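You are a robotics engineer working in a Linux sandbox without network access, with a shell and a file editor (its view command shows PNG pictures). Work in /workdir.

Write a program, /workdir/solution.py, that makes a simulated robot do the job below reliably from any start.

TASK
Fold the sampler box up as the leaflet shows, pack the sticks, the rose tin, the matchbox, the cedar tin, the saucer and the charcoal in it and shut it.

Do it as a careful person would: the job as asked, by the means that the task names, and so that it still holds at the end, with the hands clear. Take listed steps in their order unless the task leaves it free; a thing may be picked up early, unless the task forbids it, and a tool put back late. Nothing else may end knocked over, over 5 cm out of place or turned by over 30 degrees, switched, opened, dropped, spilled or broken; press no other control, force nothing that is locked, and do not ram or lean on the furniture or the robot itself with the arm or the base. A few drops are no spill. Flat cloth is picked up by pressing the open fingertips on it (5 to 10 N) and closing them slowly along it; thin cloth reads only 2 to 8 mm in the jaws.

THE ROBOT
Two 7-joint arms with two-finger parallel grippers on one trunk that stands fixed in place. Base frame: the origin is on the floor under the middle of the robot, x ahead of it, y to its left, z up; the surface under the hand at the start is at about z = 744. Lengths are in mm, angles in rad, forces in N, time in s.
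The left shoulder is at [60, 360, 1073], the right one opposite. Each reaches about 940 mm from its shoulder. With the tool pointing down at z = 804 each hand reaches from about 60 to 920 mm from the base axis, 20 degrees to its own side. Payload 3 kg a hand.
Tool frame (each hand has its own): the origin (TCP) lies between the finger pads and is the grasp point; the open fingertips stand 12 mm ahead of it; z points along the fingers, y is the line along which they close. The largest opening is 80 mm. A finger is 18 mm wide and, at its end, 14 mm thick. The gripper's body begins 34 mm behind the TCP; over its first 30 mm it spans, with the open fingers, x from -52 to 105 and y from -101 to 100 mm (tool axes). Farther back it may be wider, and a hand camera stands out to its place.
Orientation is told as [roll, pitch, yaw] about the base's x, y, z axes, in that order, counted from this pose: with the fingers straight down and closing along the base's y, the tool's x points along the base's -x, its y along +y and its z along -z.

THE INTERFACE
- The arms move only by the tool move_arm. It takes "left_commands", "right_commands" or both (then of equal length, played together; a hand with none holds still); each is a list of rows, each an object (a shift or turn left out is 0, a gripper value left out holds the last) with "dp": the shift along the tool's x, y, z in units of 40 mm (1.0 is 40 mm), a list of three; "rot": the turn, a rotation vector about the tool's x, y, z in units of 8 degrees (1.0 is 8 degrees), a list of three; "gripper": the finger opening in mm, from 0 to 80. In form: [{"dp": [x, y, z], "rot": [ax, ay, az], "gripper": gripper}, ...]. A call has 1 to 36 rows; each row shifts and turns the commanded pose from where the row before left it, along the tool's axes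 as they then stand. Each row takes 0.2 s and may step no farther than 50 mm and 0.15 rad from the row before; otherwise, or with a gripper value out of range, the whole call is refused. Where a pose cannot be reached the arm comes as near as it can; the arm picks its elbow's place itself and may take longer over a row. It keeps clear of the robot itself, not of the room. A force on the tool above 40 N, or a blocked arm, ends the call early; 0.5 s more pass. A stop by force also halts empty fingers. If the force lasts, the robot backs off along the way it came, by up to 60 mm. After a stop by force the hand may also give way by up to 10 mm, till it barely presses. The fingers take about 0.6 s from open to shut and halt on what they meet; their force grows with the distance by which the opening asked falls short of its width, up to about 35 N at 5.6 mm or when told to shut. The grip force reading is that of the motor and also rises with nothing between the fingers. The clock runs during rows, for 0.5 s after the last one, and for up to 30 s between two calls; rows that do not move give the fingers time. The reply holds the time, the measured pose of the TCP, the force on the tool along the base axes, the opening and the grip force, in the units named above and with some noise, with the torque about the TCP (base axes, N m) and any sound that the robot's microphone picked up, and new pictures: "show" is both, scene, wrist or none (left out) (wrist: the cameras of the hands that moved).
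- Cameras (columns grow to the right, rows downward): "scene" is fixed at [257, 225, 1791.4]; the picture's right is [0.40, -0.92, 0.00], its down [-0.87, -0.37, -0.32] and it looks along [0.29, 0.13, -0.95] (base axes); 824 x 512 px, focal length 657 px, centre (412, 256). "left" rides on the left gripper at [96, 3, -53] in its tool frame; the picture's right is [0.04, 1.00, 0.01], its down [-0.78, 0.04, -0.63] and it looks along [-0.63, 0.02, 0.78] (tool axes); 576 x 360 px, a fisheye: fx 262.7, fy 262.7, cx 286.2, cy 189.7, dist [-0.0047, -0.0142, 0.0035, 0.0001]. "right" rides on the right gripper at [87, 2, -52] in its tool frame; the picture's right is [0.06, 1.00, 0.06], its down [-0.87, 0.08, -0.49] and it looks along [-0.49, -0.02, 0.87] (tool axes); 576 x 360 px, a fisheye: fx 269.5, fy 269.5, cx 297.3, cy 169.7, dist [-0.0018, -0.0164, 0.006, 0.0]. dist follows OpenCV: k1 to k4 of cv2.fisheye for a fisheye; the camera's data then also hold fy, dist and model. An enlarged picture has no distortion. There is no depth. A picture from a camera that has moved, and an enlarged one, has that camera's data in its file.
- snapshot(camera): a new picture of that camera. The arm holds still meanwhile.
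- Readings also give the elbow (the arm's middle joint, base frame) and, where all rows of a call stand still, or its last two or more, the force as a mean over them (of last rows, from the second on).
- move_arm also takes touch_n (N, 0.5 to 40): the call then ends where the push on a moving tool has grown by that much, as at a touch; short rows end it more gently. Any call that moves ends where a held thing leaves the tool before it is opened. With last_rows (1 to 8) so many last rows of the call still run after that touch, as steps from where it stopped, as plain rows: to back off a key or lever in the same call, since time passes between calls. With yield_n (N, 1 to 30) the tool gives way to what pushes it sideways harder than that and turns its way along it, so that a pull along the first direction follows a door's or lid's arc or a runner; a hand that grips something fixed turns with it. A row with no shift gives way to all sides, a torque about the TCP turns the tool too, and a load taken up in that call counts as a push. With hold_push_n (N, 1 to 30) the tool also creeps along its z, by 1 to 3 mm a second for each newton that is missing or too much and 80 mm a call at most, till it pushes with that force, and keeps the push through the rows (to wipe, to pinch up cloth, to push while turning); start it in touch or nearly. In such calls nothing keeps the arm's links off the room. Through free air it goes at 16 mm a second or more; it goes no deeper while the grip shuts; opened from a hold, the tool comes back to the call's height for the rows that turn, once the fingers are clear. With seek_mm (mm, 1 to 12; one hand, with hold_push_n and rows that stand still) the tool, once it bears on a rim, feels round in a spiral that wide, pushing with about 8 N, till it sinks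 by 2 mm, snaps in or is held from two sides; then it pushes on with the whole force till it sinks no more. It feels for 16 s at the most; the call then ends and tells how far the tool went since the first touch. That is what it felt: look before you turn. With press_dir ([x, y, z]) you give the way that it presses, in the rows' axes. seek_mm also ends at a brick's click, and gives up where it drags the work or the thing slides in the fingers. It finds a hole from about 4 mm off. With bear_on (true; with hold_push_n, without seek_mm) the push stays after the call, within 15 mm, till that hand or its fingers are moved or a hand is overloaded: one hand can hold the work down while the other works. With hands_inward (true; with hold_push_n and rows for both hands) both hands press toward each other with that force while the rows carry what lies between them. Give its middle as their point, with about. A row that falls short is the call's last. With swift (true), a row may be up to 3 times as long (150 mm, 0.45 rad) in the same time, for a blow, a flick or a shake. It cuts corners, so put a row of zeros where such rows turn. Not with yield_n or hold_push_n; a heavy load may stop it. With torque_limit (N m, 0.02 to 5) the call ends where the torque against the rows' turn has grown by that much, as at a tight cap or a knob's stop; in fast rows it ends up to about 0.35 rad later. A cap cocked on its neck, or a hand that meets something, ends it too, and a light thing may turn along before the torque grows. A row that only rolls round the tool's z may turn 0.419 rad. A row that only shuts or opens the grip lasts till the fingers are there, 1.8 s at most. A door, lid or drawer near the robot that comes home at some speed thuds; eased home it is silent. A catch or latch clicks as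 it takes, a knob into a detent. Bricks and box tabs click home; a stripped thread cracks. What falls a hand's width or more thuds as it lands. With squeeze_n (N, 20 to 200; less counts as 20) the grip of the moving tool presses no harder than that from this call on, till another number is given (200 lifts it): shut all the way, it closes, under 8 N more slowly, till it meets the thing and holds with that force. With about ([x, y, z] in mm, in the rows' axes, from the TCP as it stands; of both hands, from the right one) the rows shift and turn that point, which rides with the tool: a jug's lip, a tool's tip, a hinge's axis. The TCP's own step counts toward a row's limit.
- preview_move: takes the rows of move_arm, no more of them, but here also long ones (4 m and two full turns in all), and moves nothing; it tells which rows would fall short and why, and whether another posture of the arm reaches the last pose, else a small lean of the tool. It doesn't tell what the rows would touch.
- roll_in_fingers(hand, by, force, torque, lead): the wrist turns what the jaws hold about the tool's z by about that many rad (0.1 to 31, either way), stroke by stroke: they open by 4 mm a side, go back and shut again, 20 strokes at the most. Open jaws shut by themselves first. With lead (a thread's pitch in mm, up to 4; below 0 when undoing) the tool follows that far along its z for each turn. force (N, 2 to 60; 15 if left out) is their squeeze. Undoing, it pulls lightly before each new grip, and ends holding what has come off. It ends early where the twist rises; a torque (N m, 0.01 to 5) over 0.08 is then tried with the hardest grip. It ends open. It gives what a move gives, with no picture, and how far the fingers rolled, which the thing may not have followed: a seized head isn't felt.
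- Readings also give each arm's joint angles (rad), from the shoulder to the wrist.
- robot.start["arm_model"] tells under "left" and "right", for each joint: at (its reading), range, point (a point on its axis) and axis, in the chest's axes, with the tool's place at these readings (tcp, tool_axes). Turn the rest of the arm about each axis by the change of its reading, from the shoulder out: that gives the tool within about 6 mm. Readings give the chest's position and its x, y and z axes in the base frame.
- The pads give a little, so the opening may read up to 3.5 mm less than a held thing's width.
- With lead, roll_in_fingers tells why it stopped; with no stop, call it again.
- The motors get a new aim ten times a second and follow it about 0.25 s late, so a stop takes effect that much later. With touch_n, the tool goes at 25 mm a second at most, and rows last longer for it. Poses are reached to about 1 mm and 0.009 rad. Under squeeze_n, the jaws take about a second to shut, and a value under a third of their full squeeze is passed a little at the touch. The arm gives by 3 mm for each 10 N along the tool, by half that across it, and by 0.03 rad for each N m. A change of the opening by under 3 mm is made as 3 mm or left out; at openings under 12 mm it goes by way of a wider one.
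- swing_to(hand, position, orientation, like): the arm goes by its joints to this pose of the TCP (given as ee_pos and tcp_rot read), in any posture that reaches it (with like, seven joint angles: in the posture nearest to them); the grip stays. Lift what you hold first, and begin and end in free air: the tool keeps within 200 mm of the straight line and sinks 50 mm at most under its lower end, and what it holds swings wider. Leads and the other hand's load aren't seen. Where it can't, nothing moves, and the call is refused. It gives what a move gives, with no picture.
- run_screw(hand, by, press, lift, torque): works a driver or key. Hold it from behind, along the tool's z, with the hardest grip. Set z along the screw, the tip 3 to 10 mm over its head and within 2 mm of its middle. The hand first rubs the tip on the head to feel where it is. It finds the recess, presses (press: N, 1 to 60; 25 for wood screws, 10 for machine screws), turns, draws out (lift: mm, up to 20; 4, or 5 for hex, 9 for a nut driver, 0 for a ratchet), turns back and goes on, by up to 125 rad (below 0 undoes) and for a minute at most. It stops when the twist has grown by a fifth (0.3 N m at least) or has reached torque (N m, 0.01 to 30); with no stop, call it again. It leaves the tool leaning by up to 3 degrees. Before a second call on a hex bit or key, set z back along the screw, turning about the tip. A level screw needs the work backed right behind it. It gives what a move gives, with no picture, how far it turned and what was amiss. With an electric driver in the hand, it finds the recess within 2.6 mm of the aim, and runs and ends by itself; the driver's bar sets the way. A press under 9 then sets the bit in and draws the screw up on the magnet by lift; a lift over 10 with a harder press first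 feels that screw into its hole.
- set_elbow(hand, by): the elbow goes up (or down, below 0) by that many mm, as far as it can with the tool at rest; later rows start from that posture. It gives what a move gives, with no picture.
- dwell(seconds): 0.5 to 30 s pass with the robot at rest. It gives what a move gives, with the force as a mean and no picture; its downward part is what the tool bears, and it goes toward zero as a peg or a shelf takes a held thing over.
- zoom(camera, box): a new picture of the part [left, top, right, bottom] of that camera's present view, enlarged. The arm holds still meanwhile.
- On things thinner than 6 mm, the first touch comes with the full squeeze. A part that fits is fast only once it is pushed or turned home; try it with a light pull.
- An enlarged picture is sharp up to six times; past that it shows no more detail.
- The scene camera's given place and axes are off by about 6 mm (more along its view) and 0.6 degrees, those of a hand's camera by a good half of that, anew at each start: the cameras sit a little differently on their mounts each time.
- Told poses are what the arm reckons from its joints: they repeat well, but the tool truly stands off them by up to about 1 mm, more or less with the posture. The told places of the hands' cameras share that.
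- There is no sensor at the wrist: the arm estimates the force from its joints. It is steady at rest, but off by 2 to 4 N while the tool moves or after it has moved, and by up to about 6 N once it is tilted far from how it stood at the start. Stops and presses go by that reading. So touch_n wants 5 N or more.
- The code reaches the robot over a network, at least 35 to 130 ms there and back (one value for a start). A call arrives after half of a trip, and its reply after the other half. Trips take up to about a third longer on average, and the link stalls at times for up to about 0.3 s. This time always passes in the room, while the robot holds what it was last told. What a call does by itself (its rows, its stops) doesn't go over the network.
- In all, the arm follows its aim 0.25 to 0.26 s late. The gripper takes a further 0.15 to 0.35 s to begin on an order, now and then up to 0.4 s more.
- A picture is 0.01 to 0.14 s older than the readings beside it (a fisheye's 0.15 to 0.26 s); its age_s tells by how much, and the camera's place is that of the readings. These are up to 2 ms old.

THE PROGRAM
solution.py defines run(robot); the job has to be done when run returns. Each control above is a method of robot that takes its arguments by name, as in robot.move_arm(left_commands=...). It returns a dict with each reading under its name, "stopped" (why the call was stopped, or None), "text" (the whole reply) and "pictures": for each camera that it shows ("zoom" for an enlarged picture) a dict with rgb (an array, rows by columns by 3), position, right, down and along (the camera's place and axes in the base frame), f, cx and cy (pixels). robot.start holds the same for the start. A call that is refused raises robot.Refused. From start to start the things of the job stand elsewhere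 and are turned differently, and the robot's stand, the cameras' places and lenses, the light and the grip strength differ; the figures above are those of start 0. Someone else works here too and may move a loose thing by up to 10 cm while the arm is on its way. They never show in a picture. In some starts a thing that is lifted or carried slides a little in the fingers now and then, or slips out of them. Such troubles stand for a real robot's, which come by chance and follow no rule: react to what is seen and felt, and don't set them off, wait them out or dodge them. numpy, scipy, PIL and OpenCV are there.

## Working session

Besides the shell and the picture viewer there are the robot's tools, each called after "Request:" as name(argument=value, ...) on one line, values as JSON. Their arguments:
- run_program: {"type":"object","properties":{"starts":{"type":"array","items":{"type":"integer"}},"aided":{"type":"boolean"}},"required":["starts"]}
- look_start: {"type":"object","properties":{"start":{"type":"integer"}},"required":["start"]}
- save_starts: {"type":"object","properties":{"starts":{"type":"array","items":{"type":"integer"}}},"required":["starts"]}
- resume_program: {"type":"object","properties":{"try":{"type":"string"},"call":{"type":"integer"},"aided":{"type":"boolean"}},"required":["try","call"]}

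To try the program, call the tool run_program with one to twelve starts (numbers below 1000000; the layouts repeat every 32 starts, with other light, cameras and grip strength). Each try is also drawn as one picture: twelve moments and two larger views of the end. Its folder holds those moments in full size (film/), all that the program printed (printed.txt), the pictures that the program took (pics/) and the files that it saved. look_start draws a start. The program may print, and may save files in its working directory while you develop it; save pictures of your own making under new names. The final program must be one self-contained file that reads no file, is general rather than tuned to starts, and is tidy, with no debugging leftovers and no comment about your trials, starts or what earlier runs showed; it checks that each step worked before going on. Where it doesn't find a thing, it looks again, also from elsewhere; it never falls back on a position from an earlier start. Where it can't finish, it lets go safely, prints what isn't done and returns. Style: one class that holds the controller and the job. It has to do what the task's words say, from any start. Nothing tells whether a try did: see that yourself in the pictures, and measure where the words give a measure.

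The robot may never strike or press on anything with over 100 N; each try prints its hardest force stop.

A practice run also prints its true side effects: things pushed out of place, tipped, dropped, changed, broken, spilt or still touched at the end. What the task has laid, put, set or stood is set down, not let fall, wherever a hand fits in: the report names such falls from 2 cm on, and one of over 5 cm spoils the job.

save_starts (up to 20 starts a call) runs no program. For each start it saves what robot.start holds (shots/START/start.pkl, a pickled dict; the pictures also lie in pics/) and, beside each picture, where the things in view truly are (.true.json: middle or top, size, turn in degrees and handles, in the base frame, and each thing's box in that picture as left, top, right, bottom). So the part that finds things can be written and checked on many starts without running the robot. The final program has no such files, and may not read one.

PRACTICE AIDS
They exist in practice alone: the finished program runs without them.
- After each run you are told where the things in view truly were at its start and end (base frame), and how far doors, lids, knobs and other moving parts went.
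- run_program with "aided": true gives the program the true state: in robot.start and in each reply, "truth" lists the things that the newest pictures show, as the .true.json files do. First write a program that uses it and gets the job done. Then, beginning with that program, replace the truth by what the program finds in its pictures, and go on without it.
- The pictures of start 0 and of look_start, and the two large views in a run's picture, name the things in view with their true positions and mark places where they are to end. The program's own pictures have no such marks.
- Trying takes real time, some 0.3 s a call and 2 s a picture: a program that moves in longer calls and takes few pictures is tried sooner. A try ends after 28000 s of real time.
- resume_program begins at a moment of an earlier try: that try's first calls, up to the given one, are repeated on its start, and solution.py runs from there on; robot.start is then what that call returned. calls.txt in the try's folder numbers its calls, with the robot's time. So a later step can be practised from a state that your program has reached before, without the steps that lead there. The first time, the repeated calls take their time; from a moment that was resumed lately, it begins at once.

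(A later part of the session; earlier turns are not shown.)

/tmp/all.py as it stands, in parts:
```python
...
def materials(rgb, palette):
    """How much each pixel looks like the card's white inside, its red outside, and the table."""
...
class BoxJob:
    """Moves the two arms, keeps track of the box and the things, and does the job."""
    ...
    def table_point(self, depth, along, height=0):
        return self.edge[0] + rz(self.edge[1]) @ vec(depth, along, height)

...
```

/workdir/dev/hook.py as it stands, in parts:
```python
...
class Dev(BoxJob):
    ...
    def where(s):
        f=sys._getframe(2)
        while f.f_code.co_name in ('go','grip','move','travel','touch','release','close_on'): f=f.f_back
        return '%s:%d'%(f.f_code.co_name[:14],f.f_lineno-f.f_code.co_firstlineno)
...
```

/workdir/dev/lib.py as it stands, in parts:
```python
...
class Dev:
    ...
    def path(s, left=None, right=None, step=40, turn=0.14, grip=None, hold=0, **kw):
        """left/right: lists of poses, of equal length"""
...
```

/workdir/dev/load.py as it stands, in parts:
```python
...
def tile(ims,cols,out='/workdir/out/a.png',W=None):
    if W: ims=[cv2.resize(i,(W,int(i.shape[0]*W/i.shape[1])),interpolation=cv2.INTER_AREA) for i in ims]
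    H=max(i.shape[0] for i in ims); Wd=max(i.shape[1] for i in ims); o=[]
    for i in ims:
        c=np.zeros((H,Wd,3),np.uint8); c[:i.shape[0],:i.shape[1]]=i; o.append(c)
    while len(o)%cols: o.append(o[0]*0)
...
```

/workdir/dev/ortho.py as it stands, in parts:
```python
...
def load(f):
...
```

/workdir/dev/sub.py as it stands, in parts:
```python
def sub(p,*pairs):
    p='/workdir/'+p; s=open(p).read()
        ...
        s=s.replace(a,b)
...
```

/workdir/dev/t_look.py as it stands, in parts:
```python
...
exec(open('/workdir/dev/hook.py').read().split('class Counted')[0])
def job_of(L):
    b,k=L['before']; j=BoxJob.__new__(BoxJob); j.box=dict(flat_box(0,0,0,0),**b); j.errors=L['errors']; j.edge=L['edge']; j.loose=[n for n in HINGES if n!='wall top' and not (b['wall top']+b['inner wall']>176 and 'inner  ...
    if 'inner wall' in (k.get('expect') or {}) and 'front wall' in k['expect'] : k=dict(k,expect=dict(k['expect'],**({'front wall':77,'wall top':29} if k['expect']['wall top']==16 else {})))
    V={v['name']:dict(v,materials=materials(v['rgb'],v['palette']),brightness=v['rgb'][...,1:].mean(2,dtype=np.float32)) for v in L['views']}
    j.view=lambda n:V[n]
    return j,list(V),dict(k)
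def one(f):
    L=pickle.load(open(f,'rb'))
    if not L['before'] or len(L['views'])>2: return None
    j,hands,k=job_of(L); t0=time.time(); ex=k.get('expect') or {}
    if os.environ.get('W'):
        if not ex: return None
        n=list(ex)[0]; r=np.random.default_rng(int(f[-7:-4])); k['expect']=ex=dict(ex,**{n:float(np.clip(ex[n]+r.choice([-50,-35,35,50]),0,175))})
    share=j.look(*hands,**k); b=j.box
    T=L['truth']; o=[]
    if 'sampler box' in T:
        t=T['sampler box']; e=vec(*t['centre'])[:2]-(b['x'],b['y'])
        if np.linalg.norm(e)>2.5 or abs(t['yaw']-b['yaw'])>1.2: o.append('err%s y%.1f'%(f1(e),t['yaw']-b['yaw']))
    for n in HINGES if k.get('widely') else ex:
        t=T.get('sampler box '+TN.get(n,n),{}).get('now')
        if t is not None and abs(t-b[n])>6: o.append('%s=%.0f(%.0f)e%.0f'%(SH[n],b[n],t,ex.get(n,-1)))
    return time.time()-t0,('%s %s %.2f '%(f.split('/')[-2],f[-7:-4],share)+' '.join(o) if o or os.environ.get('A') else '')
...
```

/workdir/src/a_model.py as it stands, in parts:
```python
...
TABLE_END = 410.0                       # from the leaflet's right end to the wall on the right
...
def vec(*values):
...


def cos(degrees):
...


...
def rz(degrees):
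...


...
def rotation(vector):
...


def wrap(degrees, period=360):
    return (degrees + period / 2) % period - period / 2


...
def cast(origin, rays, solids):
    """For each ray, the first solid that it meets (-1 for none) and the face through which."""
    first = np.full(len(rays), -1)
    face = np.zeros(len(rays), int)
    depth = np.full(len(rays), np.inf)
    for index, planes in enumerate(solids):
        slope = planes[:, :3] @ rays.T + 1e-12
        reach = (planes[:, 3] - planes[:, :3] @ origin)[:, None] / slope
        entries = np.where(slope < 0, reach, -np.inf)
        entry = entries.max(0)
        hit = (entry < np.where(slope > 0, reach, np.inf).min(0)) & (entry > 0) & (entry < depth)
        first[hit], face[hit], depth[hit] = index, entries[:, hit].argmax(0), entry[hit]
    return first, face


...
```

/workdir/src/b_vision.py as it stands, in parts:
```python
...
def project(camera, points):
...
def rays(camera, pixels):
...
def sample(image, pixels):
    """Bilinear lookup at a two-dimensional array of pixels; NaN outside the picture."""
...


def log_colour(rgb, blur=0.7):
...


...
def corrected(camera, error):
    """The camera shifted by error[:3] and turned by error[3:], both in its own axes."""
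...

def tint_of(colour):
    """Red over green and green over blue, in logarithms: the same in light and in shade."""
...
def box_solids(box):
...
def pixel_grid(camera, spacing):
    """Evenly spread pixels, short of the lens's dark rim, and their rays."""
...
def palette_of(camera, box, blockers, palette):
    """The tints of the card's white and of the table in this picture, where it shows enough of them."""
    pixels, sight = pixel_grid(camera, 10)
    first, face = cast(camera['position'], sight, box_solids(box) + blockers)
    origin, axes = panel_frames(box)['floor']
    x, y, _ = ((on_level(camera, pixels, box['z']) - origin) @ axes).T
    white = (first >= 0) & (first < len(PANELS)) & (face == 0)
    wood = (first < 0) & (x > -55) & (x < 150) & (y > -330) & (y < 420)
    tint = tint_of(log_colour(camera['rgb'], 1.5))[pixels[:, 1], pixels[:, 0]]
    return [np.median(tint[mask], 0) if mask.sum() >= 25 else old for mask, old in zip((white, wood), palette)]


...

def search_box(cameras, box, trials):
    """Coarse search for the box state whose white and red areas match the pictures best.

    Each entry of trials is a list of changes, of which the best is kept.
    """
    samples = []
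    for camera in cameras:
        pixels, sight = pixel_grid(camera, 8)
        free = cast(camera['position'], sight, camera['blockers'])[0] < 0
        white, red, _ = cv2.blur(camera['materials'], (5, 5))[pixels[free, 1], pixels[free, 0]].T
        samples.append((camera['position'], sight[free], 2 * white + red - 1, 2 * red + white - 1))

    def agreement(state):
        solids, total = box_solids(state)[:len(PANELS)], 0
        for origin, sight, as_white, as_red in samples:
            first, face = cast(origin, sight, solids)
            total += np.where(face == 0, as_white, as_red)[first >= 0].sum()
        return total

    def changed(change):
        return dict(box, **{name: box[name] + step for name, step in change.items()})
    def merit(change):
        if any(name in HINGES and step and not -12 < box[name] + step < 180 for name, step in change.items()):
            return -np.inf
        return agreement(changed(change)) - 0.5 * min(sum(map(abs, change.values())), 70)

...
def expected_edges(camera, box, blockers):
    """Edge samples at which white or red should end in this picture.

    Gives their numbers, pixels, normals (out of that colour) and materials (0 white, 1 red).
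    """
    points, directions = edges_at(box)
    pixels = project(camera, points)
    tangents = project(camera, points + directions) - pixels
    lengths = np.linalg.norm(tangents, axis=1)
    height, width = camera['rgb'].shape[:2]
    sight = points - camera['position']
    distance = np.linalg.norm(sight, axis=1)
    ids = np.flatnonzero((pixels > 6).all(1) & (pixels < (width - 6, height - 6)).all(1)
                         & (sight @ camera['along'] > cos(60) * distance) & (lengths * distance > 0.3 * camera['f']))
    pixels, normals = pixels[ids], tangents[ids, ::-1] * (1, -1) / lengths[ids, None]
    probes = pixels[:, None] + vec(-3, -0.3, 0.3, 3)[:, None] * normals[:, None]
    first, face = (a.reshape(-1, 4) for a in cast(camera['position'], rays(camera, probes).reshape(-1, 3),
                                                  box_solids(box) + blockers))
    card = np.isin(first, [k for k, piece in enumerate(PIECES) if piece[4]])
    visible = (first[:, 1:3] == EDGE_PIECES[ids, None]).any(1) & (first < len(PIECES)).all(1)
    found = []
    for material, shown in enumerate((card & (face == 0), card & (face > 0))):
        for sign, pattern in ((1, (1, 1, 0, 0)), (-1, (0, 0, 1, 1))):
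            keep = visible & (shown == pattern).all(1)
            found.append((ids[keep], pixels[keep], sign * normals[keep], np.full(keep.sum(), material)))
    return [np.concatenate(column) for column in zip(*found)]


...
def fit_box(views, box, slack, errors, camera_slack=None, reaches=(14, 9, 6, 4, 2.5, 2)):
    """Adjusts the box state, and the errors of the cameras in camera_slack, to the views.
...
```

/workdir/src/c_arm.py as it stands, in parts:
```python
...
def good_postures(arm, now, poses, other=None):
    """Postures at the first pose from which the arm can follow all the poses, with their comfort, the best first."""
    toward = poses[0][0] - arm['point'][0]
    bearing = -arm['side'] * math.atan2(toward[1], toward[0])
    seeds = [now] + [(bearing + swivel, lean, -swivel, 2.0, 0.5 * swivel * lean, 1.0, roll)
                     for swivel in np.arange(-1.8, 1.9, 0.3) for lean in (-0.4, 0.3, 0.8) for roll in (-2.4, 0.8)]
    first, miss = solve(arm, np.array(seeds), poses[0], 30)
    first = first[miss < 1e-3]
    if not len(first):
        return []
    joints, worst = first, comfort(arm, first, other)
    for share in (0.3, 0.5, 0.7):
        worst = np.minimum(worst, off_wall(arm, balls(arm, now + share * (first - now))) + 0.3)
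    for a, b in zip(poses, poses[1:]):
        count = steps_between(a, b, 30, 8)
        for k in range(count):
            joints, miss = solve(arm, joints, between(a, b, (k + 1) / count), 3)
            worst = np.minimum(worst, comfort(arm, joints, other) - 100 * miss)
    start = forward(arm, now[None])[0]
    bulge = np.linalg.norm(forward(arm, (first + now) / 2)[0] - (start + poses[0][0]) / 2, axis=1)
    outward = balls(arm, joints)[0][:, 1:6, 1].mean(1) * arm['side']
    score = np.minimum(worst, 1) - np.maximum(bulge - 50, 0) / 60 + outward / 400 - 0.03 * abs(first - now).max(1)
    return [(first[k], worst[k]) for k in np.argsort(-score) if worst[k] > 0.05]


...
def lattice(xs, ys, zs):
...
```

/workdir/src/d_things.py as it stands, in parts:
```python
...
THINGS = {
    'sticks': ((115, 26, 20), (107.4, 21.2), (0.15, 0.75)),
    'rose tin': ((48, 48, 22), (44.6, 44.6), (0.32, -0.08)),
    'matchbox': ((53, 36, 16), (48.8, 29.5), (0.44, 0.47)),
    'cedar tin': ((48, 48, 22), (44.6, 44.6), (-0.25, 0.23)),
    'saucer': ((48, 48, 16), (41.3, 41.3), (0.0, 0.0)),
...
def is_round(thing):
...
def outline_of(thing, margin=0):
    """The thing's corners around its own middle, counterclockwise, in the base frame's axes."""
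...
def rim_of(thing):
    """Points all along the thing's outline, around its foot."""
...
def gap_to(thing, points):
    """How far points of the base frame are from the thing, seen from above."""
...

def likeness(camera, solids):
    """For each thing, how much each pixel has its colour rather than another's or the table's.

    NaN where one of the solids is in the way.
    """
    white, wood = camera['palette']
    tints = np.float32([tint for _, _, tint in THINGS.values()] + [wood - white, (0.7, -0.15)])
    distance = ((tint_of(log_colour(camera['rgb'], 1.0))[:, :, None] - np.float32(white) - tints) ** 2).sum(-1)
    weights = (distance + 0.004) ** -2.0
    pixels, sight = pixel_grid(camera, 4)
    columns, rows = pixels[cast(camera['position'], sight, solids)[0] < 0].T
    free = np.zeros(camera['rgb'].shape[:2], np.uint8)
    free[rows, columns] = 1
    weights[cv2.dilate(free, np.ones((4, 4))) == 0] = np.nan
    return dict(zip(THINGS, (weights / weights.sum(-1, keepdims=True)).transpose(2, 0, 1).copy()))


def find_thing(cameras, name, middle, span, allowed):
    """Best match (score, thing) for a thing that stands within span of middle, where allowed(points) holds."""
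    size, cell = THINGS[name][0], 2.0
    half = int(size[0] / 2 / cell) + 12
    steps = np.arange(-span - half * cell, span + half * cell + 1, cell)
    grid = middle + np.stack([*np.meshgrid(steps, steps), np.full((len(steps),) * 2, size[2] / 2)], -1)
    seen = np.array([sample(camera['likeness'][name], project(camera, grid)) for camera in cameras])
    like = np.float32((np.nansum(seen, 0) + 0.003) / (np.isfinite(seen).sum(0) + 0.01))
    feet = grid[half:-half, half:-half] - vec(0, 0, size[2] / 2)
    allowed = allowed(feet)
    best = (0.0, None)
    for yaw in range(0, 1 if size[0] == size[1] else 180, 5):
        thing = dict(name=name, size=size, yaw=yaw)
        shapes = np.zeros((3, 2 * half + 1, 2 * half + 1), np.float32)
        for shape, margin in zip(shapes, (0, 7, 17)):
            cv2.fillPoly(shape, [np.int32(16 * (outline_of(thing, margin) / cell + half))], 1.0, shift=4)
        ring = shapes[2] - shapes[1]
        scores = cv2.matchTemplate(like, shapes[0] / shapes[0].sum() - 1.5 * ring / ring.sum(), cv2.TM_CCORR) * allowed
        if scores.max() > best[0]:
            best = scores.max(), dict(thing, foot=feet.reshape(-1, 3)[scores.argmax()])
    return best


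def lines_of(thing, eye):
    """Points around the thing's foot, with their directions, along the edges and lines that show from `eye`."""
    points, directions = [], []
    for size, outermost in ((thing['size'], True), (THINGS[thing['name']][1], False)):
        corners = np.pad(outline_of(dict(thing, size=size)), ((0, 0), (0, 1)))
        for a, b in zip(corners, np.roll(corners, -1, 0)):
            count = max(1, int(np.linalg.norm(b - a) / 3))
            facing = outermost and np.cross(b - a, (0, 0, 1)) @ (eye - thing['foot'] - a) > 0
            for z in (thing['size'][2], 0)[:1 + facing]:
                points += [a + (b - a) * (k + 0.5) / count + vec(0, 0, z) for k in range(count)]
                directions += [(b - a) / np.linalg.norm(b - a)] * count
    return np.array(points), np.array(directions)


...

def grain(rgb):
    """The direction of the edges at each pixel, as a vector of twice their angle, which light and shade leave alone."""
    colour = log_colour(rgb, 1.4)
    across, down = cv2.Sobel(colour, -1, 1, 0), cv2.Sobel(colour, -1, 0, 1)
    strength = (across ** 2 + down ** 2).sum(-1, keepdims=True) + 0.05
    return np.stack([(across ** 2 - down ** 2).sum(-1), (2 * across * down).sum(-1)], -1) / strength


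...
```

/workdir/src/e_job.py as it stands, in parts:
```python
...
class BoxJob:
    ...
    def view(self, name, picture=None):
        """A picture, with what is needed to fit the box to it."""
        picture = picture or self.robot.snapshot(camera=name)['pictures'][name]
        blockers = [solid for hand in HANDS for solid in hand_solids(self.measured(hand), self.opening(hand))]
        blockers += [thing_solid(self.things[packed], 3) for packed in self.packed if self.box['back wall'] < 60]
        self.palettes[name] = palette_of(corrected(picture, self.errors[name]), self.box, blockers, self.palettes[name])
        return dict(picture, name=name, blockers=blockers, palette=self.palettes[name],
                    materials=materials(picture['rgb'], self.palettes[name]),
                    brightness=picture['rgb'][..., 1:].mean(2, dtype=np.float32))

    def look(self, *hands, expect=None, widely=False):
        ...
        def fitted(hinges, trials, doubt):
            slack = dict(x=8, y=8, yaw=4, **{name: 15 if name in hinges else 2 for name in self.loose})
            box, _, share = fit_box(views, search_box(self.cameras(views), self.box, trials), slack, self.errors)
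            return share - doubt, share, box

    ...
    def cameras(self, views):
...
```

View /workdir/out/a.png

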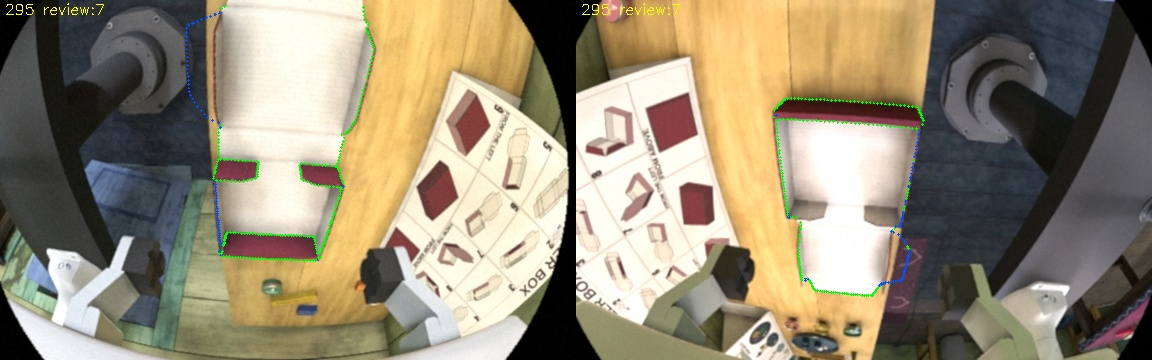

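```bash
cd /workdir; dev/py <<'E'
from sub import *
sub('src/b_vision.py',"""[pixels[free, 1], pixels[free, 0]].T
""","""[pixels[free, 1], pixels[free, 0]].T
        brightness = camera['brightness'][pixels[free, 1], pixels[free, 0]]
        white = white * np.clip(3 * brightness / np.percentile(brightness, 97) - 0.9, 0.3, 1)
""")
sub('src/e_job.py',"""        self.palettes[name] = palette_of(corrected(picture, self.errors[name]), self.box, blockers, self.palettes[name])
""","""        palette = palette_of(corrected(picture, self.errors[name]), self.box, blockers, self.palettes[name])
        if self.leaflet is None or np.allclose(palette, self.palettes[name], atol=0.06):
            self.palettes[name] = palette
""")
sub('dev/t_look.py',"def job_of(L):\n","def job_of(L,P):\n    for v in L['views']:\n        if not np.allclose(v['palette'],P[v['name']],atol=.06): v['palette']=P[v['name']]\n",
"job_of(L);","job_of(L,{v['name']:v['palette'] for v in pickle.load(open(sorted(glob.glob(f[:-7]+'*'))[0],'rb'))['views']});")
E
cd dev; F=$(grep -H 'review:' ../runs/0[678]*/log.txt | awk '/  L #/{split($1,a,"/"); n=$3; sub("#","",n); printf "%s/look%03d\n",a[3],n}' | while read f; do [ -f ../runs/$f.pkl ] && echo $f; done | tail -50); OMP_NUM_THREADS=1 python3 t_look.py $F;  OMP_NUM_THREADS=1 python3 t_look.py '082*' | grep -v 'start0 .*WT=90\|start5 [34]' | cut -c1-100
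```

```text
082_start0 184 0.80 WT=88(70)e88 IW=95(108)e92
082_start11 156 0.94 WT=29(7)e29 IW=-14(5)e7
082_start11 295 0.77 NWg=1(90)e-1
082_start2 141 0.90 WT=29(8)e29 IW=-13(5)e7
082_start4 166 0.96 WT=29(23)e29
082_start7 174 0.90 WT=29(7)e29 IW=-15(5)e7
082_start7 242 0.95 err[-0.4 2.0] y-1.4
082_start9 105 0.72 err[-2.6 -0.5] y0.2
404 looks 14 bad; time mean 0.5 max 3.9multiprocessing.pool.RemoteTraceback: 
"""
Traceback (most recent call last):
  File "/workdir/dev/t_look.py", line 15, in one
    j,hands,k=job_of(L,{v['name']:v['palette'] for v in pickle.load(open(sorted(glob.glob(f[:-7]+'*'))[0],'rb'))['views']}); t0=time.time(); ex=k.get('expect') or {}
              ~~~~~~^^^^^^^^^^^^^^^^^^^^^^^^^^^^^^^^^^^^^^^^^^^^^^^^^^^^^^^^^^^^^^^^^^^^^^^^^^^^^^^^^^^^^^^^^^^^^^^^^^^^^^^
  File "/workdir/dev/t_look.py", line 6, in job_of
    if not np.allclose(v['palette'],P[v['name']],atol=.06): v['palette']=P[v['name']]
                                    ~^^^^^^^^^^^
KeyError: 'left'
"""

The above exception was the direct cause of the following exception:

Traceback (most recent call last):
  File "/workdir/dev/t_look.py", line 30, in <module>
    R=[r for r in Pool(2).imap(one,[f for a in sys.argv[1:] for f in sorted(glob.glob('/workdir/runs/'+a+('' if 'look' in a else '/look*')+'.pkl'))]) if r]
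                  ~~~~~~~~~~~~^^^^^^^^^^^^^^^^^^^^^^^^^^^^^^^^^^^^^^^^^^^^^^^^^^^^^^^^^^^^^^^^^^^^^^^^^^^^^^^^^^^^^^^^^^^^^^^^^^^^^^^^^^^^^^^^^^^^^^^
KeyError: 'left'
```

```bash
cd /workdir/dev; A=1 OMP_NUM_THREADS=1 python3 t_look.py 082_start5/look354 082_start5/look359; ./py <<'E'
from load import *
L=pickle.load(open('/workdir/runs/082_start11/look295.pkl','rb')); print(L['before'][0]['near wing'])
ims=[]
for v in L['views']:
    m=materials(v['rgb'],v['palette']); b=v['rgb'][...,1:].mean(2); m[...,0]*=np.clip(3*b/np.percentile(b,97)-.9,.3,1); ims.append(np.uint8(np.clip(m,0,1)[...,[1,2,0]]*255))
tile(ims,2)
E
```

```text
082_start5 354 0.89 
082_start5 359 0.79 
2 looks 2 bad; time mean 3.0 max 3.0
1.3864907481041207
```

View /workdir/out/a.png

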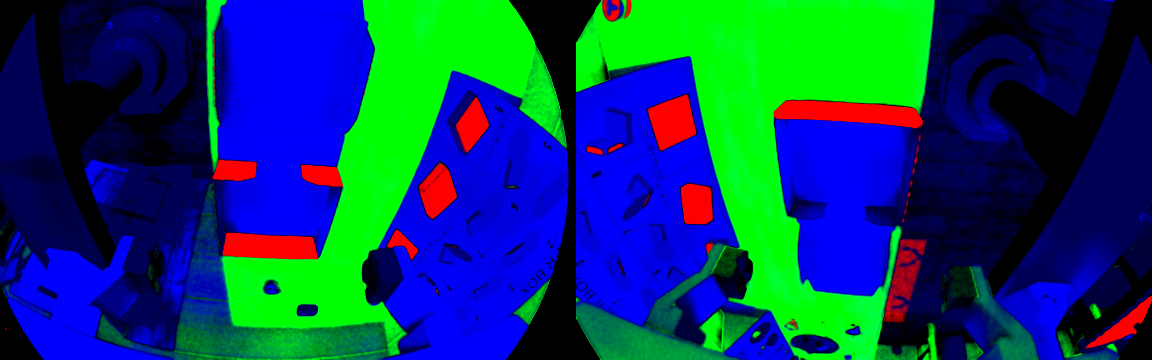

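```bash
cd /workdir; dev/py <<'E'
from sub import *
sub('src/b_vision.py',"def search_box(cameras, box, trials):","def search_box(cameras, box, trials, inertia):","- 0.5 * min(sum(","- inertia * min(sum(",
"of which the best is kept.","of which the best is kept; inertia is what a change costs.")
sub('src/e_job.py',"            box, _, share = fit_box(views, search_box(self.cameras(views), self.box, trials), slack, self.errors)",
"""            box = search_box(self.cameras(views), self.box, trials, 0.12 if widely else 0.5)
            box, _, share = fit_box(views, box, slack, self.errors)""")
E
cd dev; F=$(grep -H 'review:' ../runs/08[12]*/log.txt | awk '/  L #/{split($1,a,"/"); n=$3; sub("#","",n); printf "%s/look%03d\n",a[3],n}'); OMP_NUM_THREADS=1 python3 t_look.py $F
```

```text
082_start0 215 0.90 WT=90(70)e-1 IW=90(108)e-1
082_start0 240 0.94 WT=90(70)e-1 IW=90(108)e-1
082_start0 265 0.94 WT=90(70)e-1 IW=90(108)e-1
082_start5 381 0.10 err[6.5 -101.5] y39.2 BW=100(2)e-1 NWg=-20(90)e-1 FBE=157(89)e-1
082_start5 386 0.70 FBE=127(89)e-1
48 looks 5 bad; time mean 3.5 max 4.0
```

```bash
cd /workdir; cat runs/08[12]*/log.txt | awk '/^  L #/ && $4 ~ /^0\./ {k=$3; if (!(k in m) || $4<m[k]) m[k]=$4; s[k]+=$4; n[k]++} END {for (k in m) printf "%s %.2f/%.2f; ",k,m[k],s[k]/n[k]}' | fold -w 220; ls dev; dev/py <<'E'
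from load import *
F=[sorted(glob.glob(r+'/packed*.pkl')) for r in sorted(glob.glob('/workdir/runs/08[12]*'))]
F=[f for f in F if len(f)==6]
tile([pickle.load(open(f[k],'rb'))['view']['rgb'] for f,k in zip(F,(4,5,4,5,4,5))],3)
E
```

```text
stand_up:33 0.81/0.92; raise_near_sid:24 0.90/0.95; shift_tray:11 0.66/0.88; stand_up:35 0.86/0.92; lay_lid_flat:15 0.82/0.90; raise_back_wal:23 0.82/0.91; raise_far_side:16 0.74/0.85; pack:13 0.37/0.80; stand_up:36 0.94
/0.96; stand_up:27 0.68/0.86; review:7 0.14/0.80; raise_far_side:27 0.61/0.72; stand_up:38 0.79/0.89; fold_back_ears:5 0.80/0.91; draw_to_edge:20 0.85/0.91; shut_lid:9 0.73/0.81; raise_back_wal:19 0.92/0.95; roll_front_w
al:38 0.66/0.83; shut_lid:32 0.68/0.78; lock_front_wal:18 0.57/0.71; shut_lid:24 0.59/0.62; set_for_packin:5 0.79/0.89; lock_front_wal:28 0.60/0.72; shift_blank:5 0.64/0.82; fold_front_ear:12 0.75/0.86; raise_near_sid:21
 0.68/0.89; lay_lid_flat:11 0.88/0.92; raise_far_side:30 0.74/0.85; shut_lid:18 0.51/0.76; roll_front_wal:30 0.53/0.86; build
e1.py
e10.py
e11.py
e12.py
e2.py
e3.py
e4.py
e5.py
e6.py
e7.py
e8.py
e9.py
edges.pkl
f.py
fits
hook.py
j1.py
j2.py
j3.py
kin.py
lg
lib.py
lid1.py
lid2.py
lid3.py
load.py
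m.py
mk
mont.py
ortho.py
pack.py
pack2.py
py
s
show
sm
sub.py
t_col.py
t_dry.py
t_edge.py
t_find.py
t_fit.py
t_look.py
t_map.py
t_o.py
t_place.py
t_shut.py
t_things.py
th.py
tile.py
x.py
x_self.py
```

View /workdir/out/a.png

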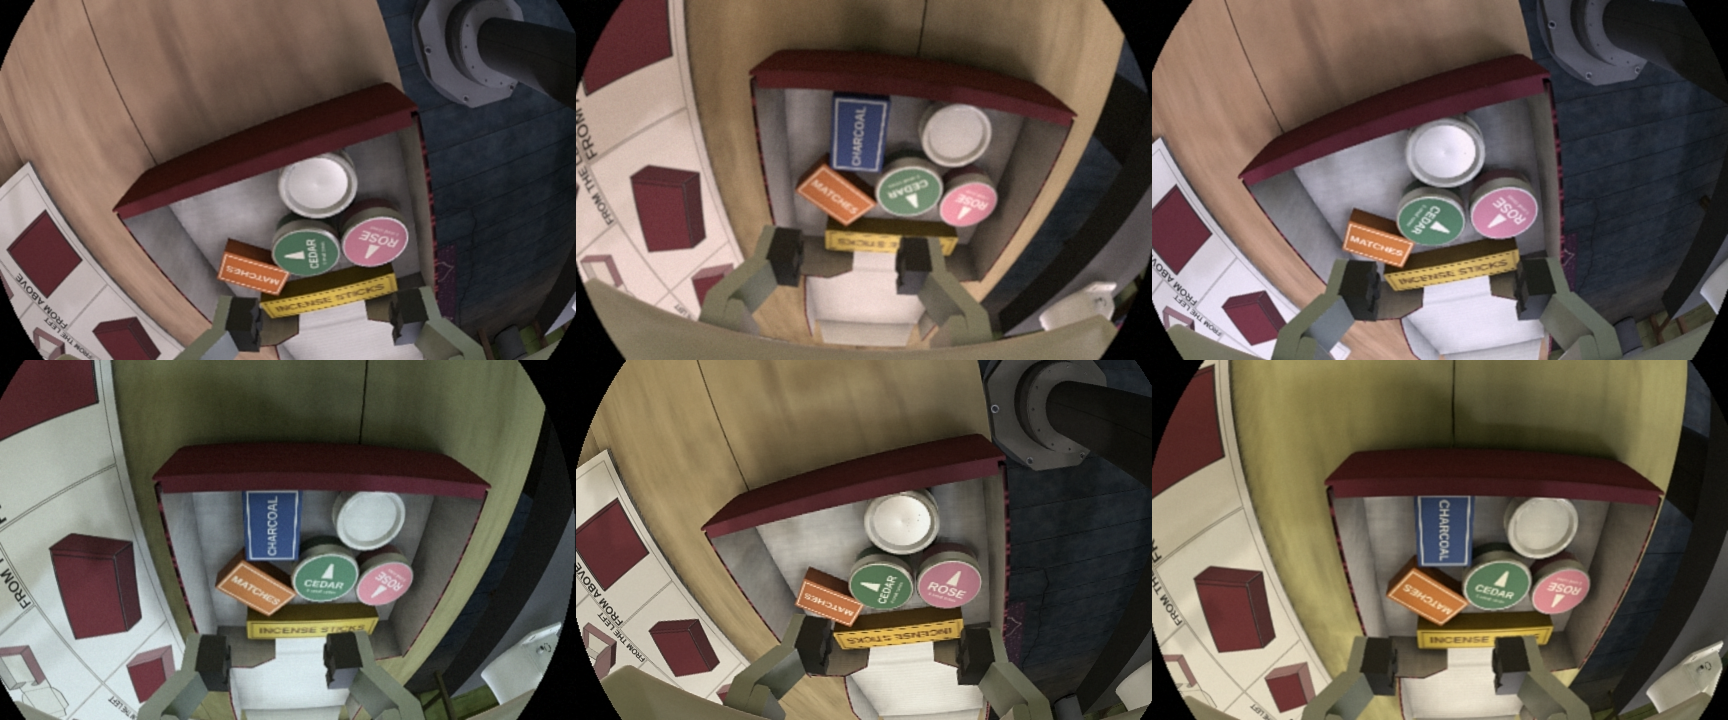

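```bash
cd /workdir; cp -r src /tmp/src_085; dev/py <<'E'
from sub import *
import re
sub('src/a_model.py',"(-1 for none) and the face through which.","(-1 for none), the face through which, and how far away.","    return first, face\n","    return first, face, depth\n")
sub('src/b_vision.py',"first, face = cast(camera['position'], sight, box_solids","first, face, _ = cast(camera['position'], sight, box_solids","first, face = cast(origin","first, face, _ = cast(origin",
"""    first, face = (a.reshape(-1, 4) for a in cast(camera['position'], rays(camera, probes).reshape(-1, 3),
                                                  box_solids(box) + blockers))""","""    first, face, _ = (a.reshape(-1, 4) for a in cast(camera['position'], rays(camera, probes).reshape(-1, 3),
                                                     box_solids(box) + blockers))""")
s=open('/workdir/src/d_things.py').read()
a,b=s.index('def likeness('),s.index('def find_thing(')
s=s[:a]+'''def colour_maps(camera, solids):
    """The camera with maps of how far away the solids are, and of how much each pixel has each thing's colour."""
    white, wood = camera['palette']
    tints = np.float32([tint for _, _, tint in THINGS.values()] + [wood - white, (0.7, -0.15)])
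    distance = ((tint_of(log_colour(camera['rgb'], 1.0))[:, :, None] - np.float32(white) - tints) ** 2).sum(-1)
    weights = (distance + 0.004) ** -2.0
    likeness = dict(zip(THINGS, (weights / weights.sum(-1, keepdims=True)).transpose(2, 0, 1).copy()))
    pixels, sight = pixel_grid(camera, 3)
    depth = np.zeros(camera['rgb'].shape[:2], np.float32)
    depth[pixels[:, 1], pixels[:, 0]] = np.minimum(cast(camera['position'], sight, solids)[2], 2000)
    depth = cv2.dilate(depth, np.ones((3, 3)))
    likeness['saucer'][depth < 2000] = np.nan
    return dict(camera, likeness=likeness, depth=cv2.erode(depth, np.ones((5, 5))), colour=log_colour(camera['rgb']))


def seen_at(camera, image, points):
    """What a map of the camera's holds where it shows these points; NaN where they are hidden."""
    pixels = project(camera, points)
    values = sample(image, pixels)
    values[sample(camera['depth'], pixels) + 8 < np.linalg.norm(points - camera['position'], axis=-1)] = np.nan
    return values


'''+s[b:]
a,b=s.index('def lines_of('),s.index('def grain(')
s=s[:a]+'''def shape_of(name):
    """Points around a thing's middle: those that fill it, and those along its edges and the frame on its top.

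    The latter come with their directions and with the normals of the two faces that meet there.
    """
    size, frame, _ = THINGS[name]
    up = vec(0, 0, 1)
    filling = lattice(*[np.linspace(-0.42, 0.42, int(side / 9) + 1) * side for side in size])
    edges = []
    for outline, face in ((size, up), (size, -up), (frame, up)):
        corners = np.pad(outline_of(dict(size=outline, yaw=0)), ((0, 0), (0, 1))) + face * size[2] / 2
        for a, b in zip(corners, np.roll(corners, -1, 0)):
            way, count = (b - a) / np.linalg.norm(b - a), max(1, int(np.linalg.norm(b - a) / 4))
            edges += [(a + (b - a) * (k + 0.5) / count, way, face, np.cross(way, up) if outline is size else up) for k in range(count)]
    return filling[gap_to(dict(size=size, yaw=0, foot=np.zeros(3)), filling) <= 0], np.array(edges).transpose(1, 0, 2)


def match_thing(camera, name, middles, axes, probe):
    """For many poses of a thing: how much of it has its colour, and how clear its edges are, `probe` to either side."""
    filling, edges = SHAPES[name]
    turned = axes.transpose(0, 2, 1)
    colour = np.nan_to_num(seen_at(camera, camera['likeness'][name], middles[:, None] + filling @ turned), nan=0.3).mean(1)
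    points, ways, *normals = edges[:, None] @ turned
    points = points + middles[:, None]
    toward = camera['position'] - points
    toward /= np.linalg.norm(toward, axis=-1, keepdims=True)
    probe = np.cross(ways, toward) * max(probe, 1.2 * np.linalg.norm(camera['position'] - middles[0]) / camera['f'])
    on_edge = seen_at(camera, camera['colour'], points)
    contrast = sum(np.linalg.norm(sample(camera['colour'], project(camera, points + side * probe)) - on_edge, axis=-1)
                   for side in (-1, 1))
    contrast[(normals * toward).sum(-1).max(0) < 0.1] = np.nan
    return colour, np.nansum(contrast / (contrast + 0.25), 1) / (np.isfinite(contrast).sum(1) + 15)


def fit_thing(cameras, thing, shift=(9, 9, 0), twist=(0, 0, 6), count=200):
    """Shifts and turns a thing, by about so much along and about the base's axes, till it matches the pictures.

    Returns how clear its edges then are, from 0 to 1, and the thing.
    """
    chance = np.random.default_rng(0)
    middles, axes = (thing['foot'] + vec(0, 0, thing['size'][2] / 2))[None], rz(thing['yaw'])[None]
    for scale in np.geomspace(1, 0.3 / max(shift), 6 + count // 100):
        steps = scale * chance.normal(size=(2, count, 3)) * (np.arange(count) >= len(middles))[:, None]
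        middles = np.resize(middles, (count, 3)) + steps[0] * shift
        axes = rotation(np.radians(steps[1] * twist)) @ np.resize(axes, (count, 3, 3))
        colour, clarity = np.mean([match_thing(camera, thing['name'], middles, axes, min(0.3 * scale * max(shift), 3))
                                   for camera in cameras], 0)
        best = np.argsort(-clarity - (0.15 + scale) * colour)[:count // 20]
        middles, axes = middles[best], axes[best]
    return clarity[best[0]], standing(thing['name'], middles[0], axes[0])


def standing(name, middle, axes):
    """The thing in this pose or, where it doesn't lie flat, an upright block around it that is level across."""
    thing = dict(name=name, size=THINGS[name][0], yaw=0)
    across = axes[:, 1]
    if abs(axes[2, 2]) < cos(12):
        ways = [np.cross(axes[:, 2], (0, 0, 1))] if is_round(thing) else axes.T[vec(*thing['size']) < 60]
        across = min(ways, key=lambda way: abs(way[2]))
        rim = np.vstack([rim_of(thing) + vec(0, 0, side * thing['size'][2] / 2) for side in (-1, 1)]) @ axes.T
        thing['size'] = tuple(np.ptp(rim @ rz(bearing(across) - 90), axis=0))
    return dict(thing, yaw=bearing(across) - 90, foot=middle - vec(0, 0, thing['size'][2] / 2))


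SHAPES = {name: shape_of(name) for name in THINGS}


'''+s[b:]
s=s.replace("np.array([sample(camera['likeness'][name], project(camera, grid)) for camera in cameras])","np.array([seen_at(camera, camera['likeness'][name], grid) for camera in cameras])")
open('/workdir/src/d_things.py','w').write(s)
sub('src/a_model.py',"def wrap(degrees","""def bearing(way):
    return math.degrees(math.atan2(way[1], way[0]))


def wrap(degrees""")
sub('src/c_arm.py',"""    toward = poses[0][0] - arm['point'][0]
    bearing = -arm['side'] * math.atan2(toward[1], toward[0])
    seeds = [now] + [(bearing + swivel""","""    toward = -arm['side'] * math.radians(bearing(poses[0][0] - arm['point'][0]))
    seeds = [now] + [(toward + swivel""")
E
cat > dev/t_th2.py <<'E'
from load import *
def one(f):
    d=pickle.load(open(f,'rb')); kind=f.split('/')[-1][:-7]; c=d['view']; c=colour_maps(c,c['blockers'][:10]+box_solids(d['box'])); o=[]
    L=pickle.load(open(sorted(glob.glob(os.path.dirname(f)+'/look*'))[0],'rb')); S=pickle.load(open(os.path.dirname(f)+'/states.pkl','rb')); j=BoxJob.__new__(BoxJob); j.__dict__.update(pickle.loads(list(S.values())[-1])['job'])
    for n in [d['seen']['name']] if kind=='at' else THINGS:
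        T=d['truth'].get(n)
        if not T: continue
        t0=time.time(); sc=1
        if kind=='packed':
            t=d['things'].get(n)
            if not t or np.linalg.norm(t['foot'][:2]-(d['box']['x'],d['box']['y']))>90: continue
        else:
            if np.linalg.norm(vec(*T['centre'])[:2]-(d['box']['x'],d['box']['y']))<90: continue
            sc,t=find_thing([c],n,d['seen']['foot'],130,j.may_stand) if kind=='at' else find_thing([c],n,j.table_point(260,(j.leaflet-TABLE_END+j.station-150)/2+100),400,j.may_stand)
            if sc<(.3 if kind=='at' else .45): o.append((kind,n,sc,0,99,0,0,f)); continue
        cl,t=fit_thing([c],t)
        o.append((kind,n,sc,cl,np.linalg.norm(t['foot'][:2]-T['centre'][:2]),0 if is_round(t) else abs(wrap(t['yaw']-T['yaw'],180)),time.time()-t0,f))
    return o
if __name__=='__main__':
    from multiprocessing import Pool
    R=sum(Pool(2).map(one,[f for a in sys.argv[1:] for k in ('at','spot','packed') for f in sorted(glob.glob('/workdir/runs/%s/%s*.pkl'%(a,k)))]),[])
    for kind in ('spot','at','packed'):
        for n in THINGS:
            A=np.array([r[2:7] for r in R if r[:2]==(kind,n) and r[4]!=99])
            if len(A): print(kind,n[:3],len(A),'score %.2f clar %.2f/%.2f err %.1f/%.1f/%.1f yaw %.1f t %.2f'%(A[:,0].min(),A[:,1].min(),np.median(A[:,1]),*np.percentile(A[:,2],(50,90,100)),A[:,3].max(),A[:,4].mean()))
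    for r in R:
        if r[4]>(5 if r[0]=='spot' else 3): print(r[0],r[1],'%.2f %.2f %.1f'%r[2:5],r[7][14:])
E
cd dev; time OMP_NUM_THREADS=1 python3 t_th2.py '08[12]*'
```

```text
spot sti 31 score 0.49 clar 0.51/0.57 err 1.1/2.6/2.7 yaw 0.6 t 0.20
spot ros 33 score 0.66 clar 0.50/0.54 err 0.9/2.0/2.5 yaw 0.0 t 0.10
spot mat 31 score 0.46 clar 0.55/0.59 err 1.9/2.6/4.1 yaw 2.6 t 0.14
spot ced 35 score 0.61 clar 0.47/0.58 err 1.3/2.4/3.0 yaw 0.0 t 0.10
spot sau 37 score 0.48 clar 0.31/0.50 err 1.2/3.0/304.7 yaw 0.0 t 0.10
spot cha 35 score 0.55 clar 0.56/0.60 err 1.4/2.5/3.1 yaw 3.8 t 0.14
at sti 16 score 0.44 clar 0.50/0.60 err 0.8/1.3/2.0 yaw 0.8 t 0.15
at ros 31 score 0.32 clar 0.41/0.50 err 0.6/1.1/1.3 yaw 0.0 t 0.08
at mat 12 score 0.44 clar 0.50/0.56 err 1.3/1.7/1.8 yaw 1.2 t 0.10
at ced 19 score 0.71 clar 0.48/0.57 err 0.6/1.4/2.1 yaw 0.0 t 0.08
at sau 16 score 0.85 clar 0.50/0.53 err 0.8/1.2/1.4 yaw 0.0 t 0.08
at cha 26 score 0.69 clar 0.33/0.59 err 0.9/12.6/14.7 yaw 89.8 t 0.09
packed sti 63 score 1.00 clar 0.51/0.61 err 0.8/2.4/7.1 yaw 2.4 t 0.13
packed ros 50 score 1.00 clar 0.38/0.55 err 0.7/1.1/1.5 yaw 0.0 t 0.08
packed mat 40 score 1.00 clar 0.53/0.59 err 1.2/1.8/2.6 yaw 1.8 t 0.08
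packed ced 30 score 1.00 clar 0.47/0.55 err 1.4/2.0/2.4 yaw 0.0 t 0.08
packed sau 20 score 1.00 clar 0.47/0.51 err 0.6/1.4/3.3 yaw 0.0 t 0.07
packed cha 10 score 1.00 clar 0.54/0.57 err 1.4/1.6/1.9 yaw 1.6 t 0.08
at charcoal 0.84 0.38 12.5 082_start2/at419.pkl
at charcoal 0.83 0.39 14.2 082_start2/at424.pkl
at charcoal 0.83 0.37 12.8 082_start2/at434.pkl
at charcoal 0.79 0.33 14.7 082_start2/at450.pkl
spot charcoal 0.44 0.00 99.0 082_start11/spot033.pkl
spot sticks 0.43 0.00 99.0 082_start2/spot036.pkl
spot sticks 0.36 0.00 99.0 082_start2/spot308.pkl
spot matchbox 0.16 0.00 99.0 082_start4/spot033.pkl
spot matchbox 0.15 0.00 99.0 082_start4/spot331.pkl
spot sticks 0.17 0.00 99.0 082_start5/spot372.pkl
spot rose tin 0.31 0.00 99.0 082_start5/spot372.pkl
spot matchbox 0.17 0.00 99.0 082_start5/spot372.pkl
spot cedar tin 0.42 0.00 99.0 082_start5/spot372.pkl
spot saucer 0.40 0.00 99.0 082_start5/spot372.pkl
spot charcoal 0.16 0.00 99.0 082_start5/spot372.pkl
spot sticks 0.17 0.00 99.0 082_start5/spot399.pkl
spot rose tin 0.30 0.00 99.0 082_start5/spot399.pkl
spot matchbox 0.17 0.00 99.0 082_start5/spot399.pkl
spot cedar tin 0.35 0.00 99.0 082_start5/spot399.pkl
spot saucer 0.51 0.31 303.4 082_start5/spot399.pkl
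spot charcoal 0.16 0.00 99.0 082_start5/spot399.pkl
spot sticks 0.18 0.00 99.0 082_start5/spot426.pkl
spot rose tin 0.30 0.00 99.0 082_start5/spot426.pkl
spot matchbox 0.18 0.00 99.0 082_start5/spot426.pkl
spot cedar tin 0.37 0.00 99.0 082_start5/spot426.pkl
spot saucer 0.48 0.31 304.7 082_start5/spot426.pkl
spot charcoal 0.17 0.00 99.0 082_start5/spot426.pkl
packed sticks 1.00 0.59 7.1 081_start13/packed479.pkl
packed sticks 1.00 0.60 3.7 081_start14/packed433.pkl
packed sticks 1.00 0.62 3.1 081_start3/packed434.pkl
packed sticks 1.00 0.64 4.6 081_start8/packed437.pkl
packed saucer 1.00 0.52 3.3 081_start8/packed437.pkl
packed sticks 1.00 0.62 4.1 082_start10/packed446.pkl
packed sticks 1.00 0.63 4.2 082_start6/packed396.pkl
real	0m36.739s
user	1m11.490s
sys	0m0.307s
```

```bash
cd /workdir; dev/py <<'E'
from load import *
ims=[]
for f,n in (('082_start2/at419','charcoal'),('082_start2/spot308','sticks'),('081_start13/packed479','sticks')):
    d=pickle.load(open('/workdir/runs/%s.pkl'%f,'rb')); c=d['view']; c=colour_maps(c,c['blockers'][:10]+box_solids(d['box']))
    im=c['rgb'].copy(); T=d['truth'][n]; t=dict(name=n,size=THINGS[n][0],yaw=T['yaw'],foot=vec(*T['centre'])); print(T['centre'],T['tilt'])
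    for p in project(c,t['foot']+rim_of(t)+(0,0,10)): cv2.circle(im,tuple(np.int32(p).tolist()),1,(0,255,0),-1)
    g=np.uint8(np.nan_to_num(c['likeness'][n],nan=.3)*255); ims+=[im,np.dstack([g,g,np.where(c['depth']<100,128,g).astype(np.uint8)])]
tile(ims[::2]+ims[1::2],3)
E
grep -A8 pack_charcoal runs/082_start2/log.txt | cut -c1-150; grep survey runs/082_start2/log.txt | grep leaf
```

```text
[857.0, -138.0, 755.0] 0
[556.0, -248.0, 755.0] 0
[517.0, 133.0, 755.0] 0
== pack_charcoal MARK 415 704s
    m #417 reach_for:22 r[242 -289 99] F[-2 -1 -1] w51.1 c572
    m #417 travel r[242 -289 99] F[-2 -1 -1] w51.1 [0.1 0.9 0.2 1.3 -0.2 0.7 0.0] [360 -310 1192]
    m #418 reach_for:23 r[242 -289 93] F[0 -1 0] w76.2 c572
  A #419 r cha[-9.6 -5.7 -0.4]y-85 mv13
    m #420 reach_for:22 r[104 -291 99] F[-0 -1 1] w76.2 c554
    m #422 reach_for:22 r[245 -291 99] F[-1 -1 -2] w76.2 c578
    m #422 travel r[245 -291 99] F[-1 -1 -2] w76.2 [0.1 0.9 0.2 1.4 -0.1 0.5 -0.3] [357 -317 1202]
    m #423 reach_for:23 r[245 -291 90] F[1 -2 -0] w63.2 c578
  L #23 survey edge 146 skew 13.5 leaf -254 err[-1.2 -0.0 0.1] y-0.1
```

View /workdir/out/a.png

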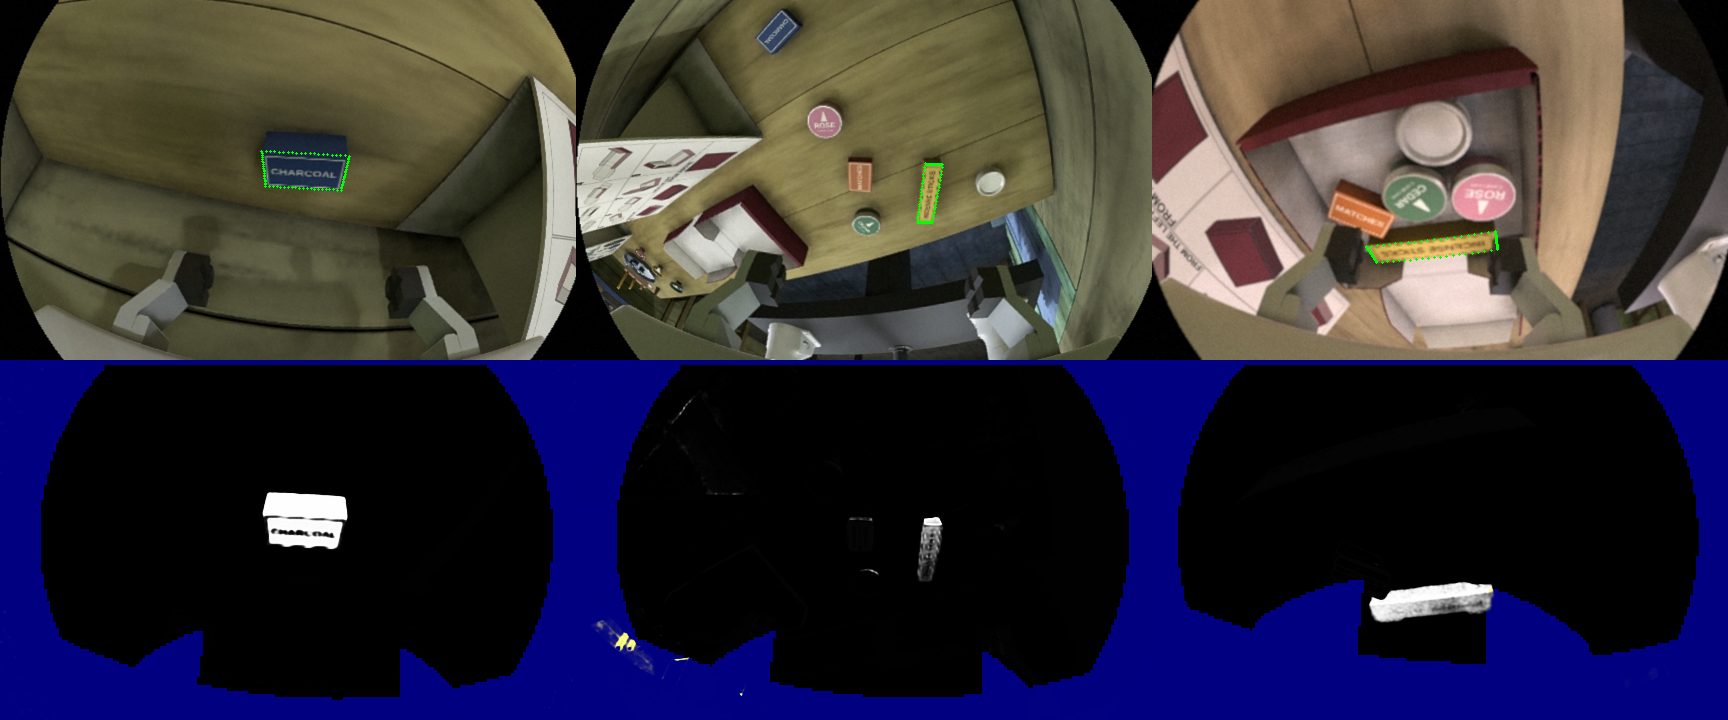

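Request:
save_starts(starts=[100,101,102,103,104,105,106,107,108,109,110,111,112,113,114,115,116,117,118,119])

```text
shots/100: start.pkl, pics/000_scene.true.json, pics/000_right.true.json, pics/000_left.true.json
shots/101: start.pkl, pics/000_scene.true.json, pics/000_right.true.json, pics/000_left.true.json
shots/102: start.pkl, pics/000_scene.true.json, pics/000_right.true.json, pics/000_left.true.json
shots/103: start.pkl, pics/000_scene.true.json, pics/000_right.true.json, pics/000_left.true.json
shots/104: start.pkl, pics/000_scene.true.json, pics/000_right.true.json, pics/000_left.true.json
shots/105: start.pkl, pics/000_scene.true.json, pics/000_right.true.json, pics/000_left.true.json
shots/106: start.pkl, pics/000_scene.true.json, pics/000_right.true.json, pics/000_left.true.json
shots/107: start.pkl, pics/000_scene.true.json, pics/000_right.true.json, pics/000_left.true.json
shots/108: start.pkl, pics/000_scene.true.json, pics/000_right.true.json, pics/000_left.true.json
shots/109: start.pkl, pics/000_scene.true.json, pics/000_right.true.json, pics/000_left.true.json
shots/110: start.pkl, pics/000_scene.true.json, pics/000_right.true.json, pics/000_left.true.json
shots/111: start.pkl, pics/000_scene.true.json, pics/000_right.true.json, pics/000_left.true.json
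shots/112: start.pkl, pics/000_scene.true.json, pics/000_right.true.json, pics/000_left.true.json
shots/113: start.pkl, pics/000_scene.true.json, pics/000_right.true.json, pics/000_left.true.json
shots/114: start.pkl, pics/000_scene.true.json, pics/000_right.true.json, pics/000_left.true.json
shots/115: start.pkl, pics/000_scene.true.json, pics/000_right.true.json, pics/000_left.true.json
shots/116: start.pkl, pics/000_scene.true.json, pics/000_right.true.json, pics/000_left.true.json
shots/117: start.pkl, pics/000_scene.true.json, pics/000_right.true.json, pics/000_left.true.json
shots/118: start.pkl, pics/000_scene.true.json, pics/000_right.true.json, pics/000_left.true.json
shots/119: start.pkl, pics/000_scene.true.json, pics/000_right.true.json, pics/000_left.true.json
```

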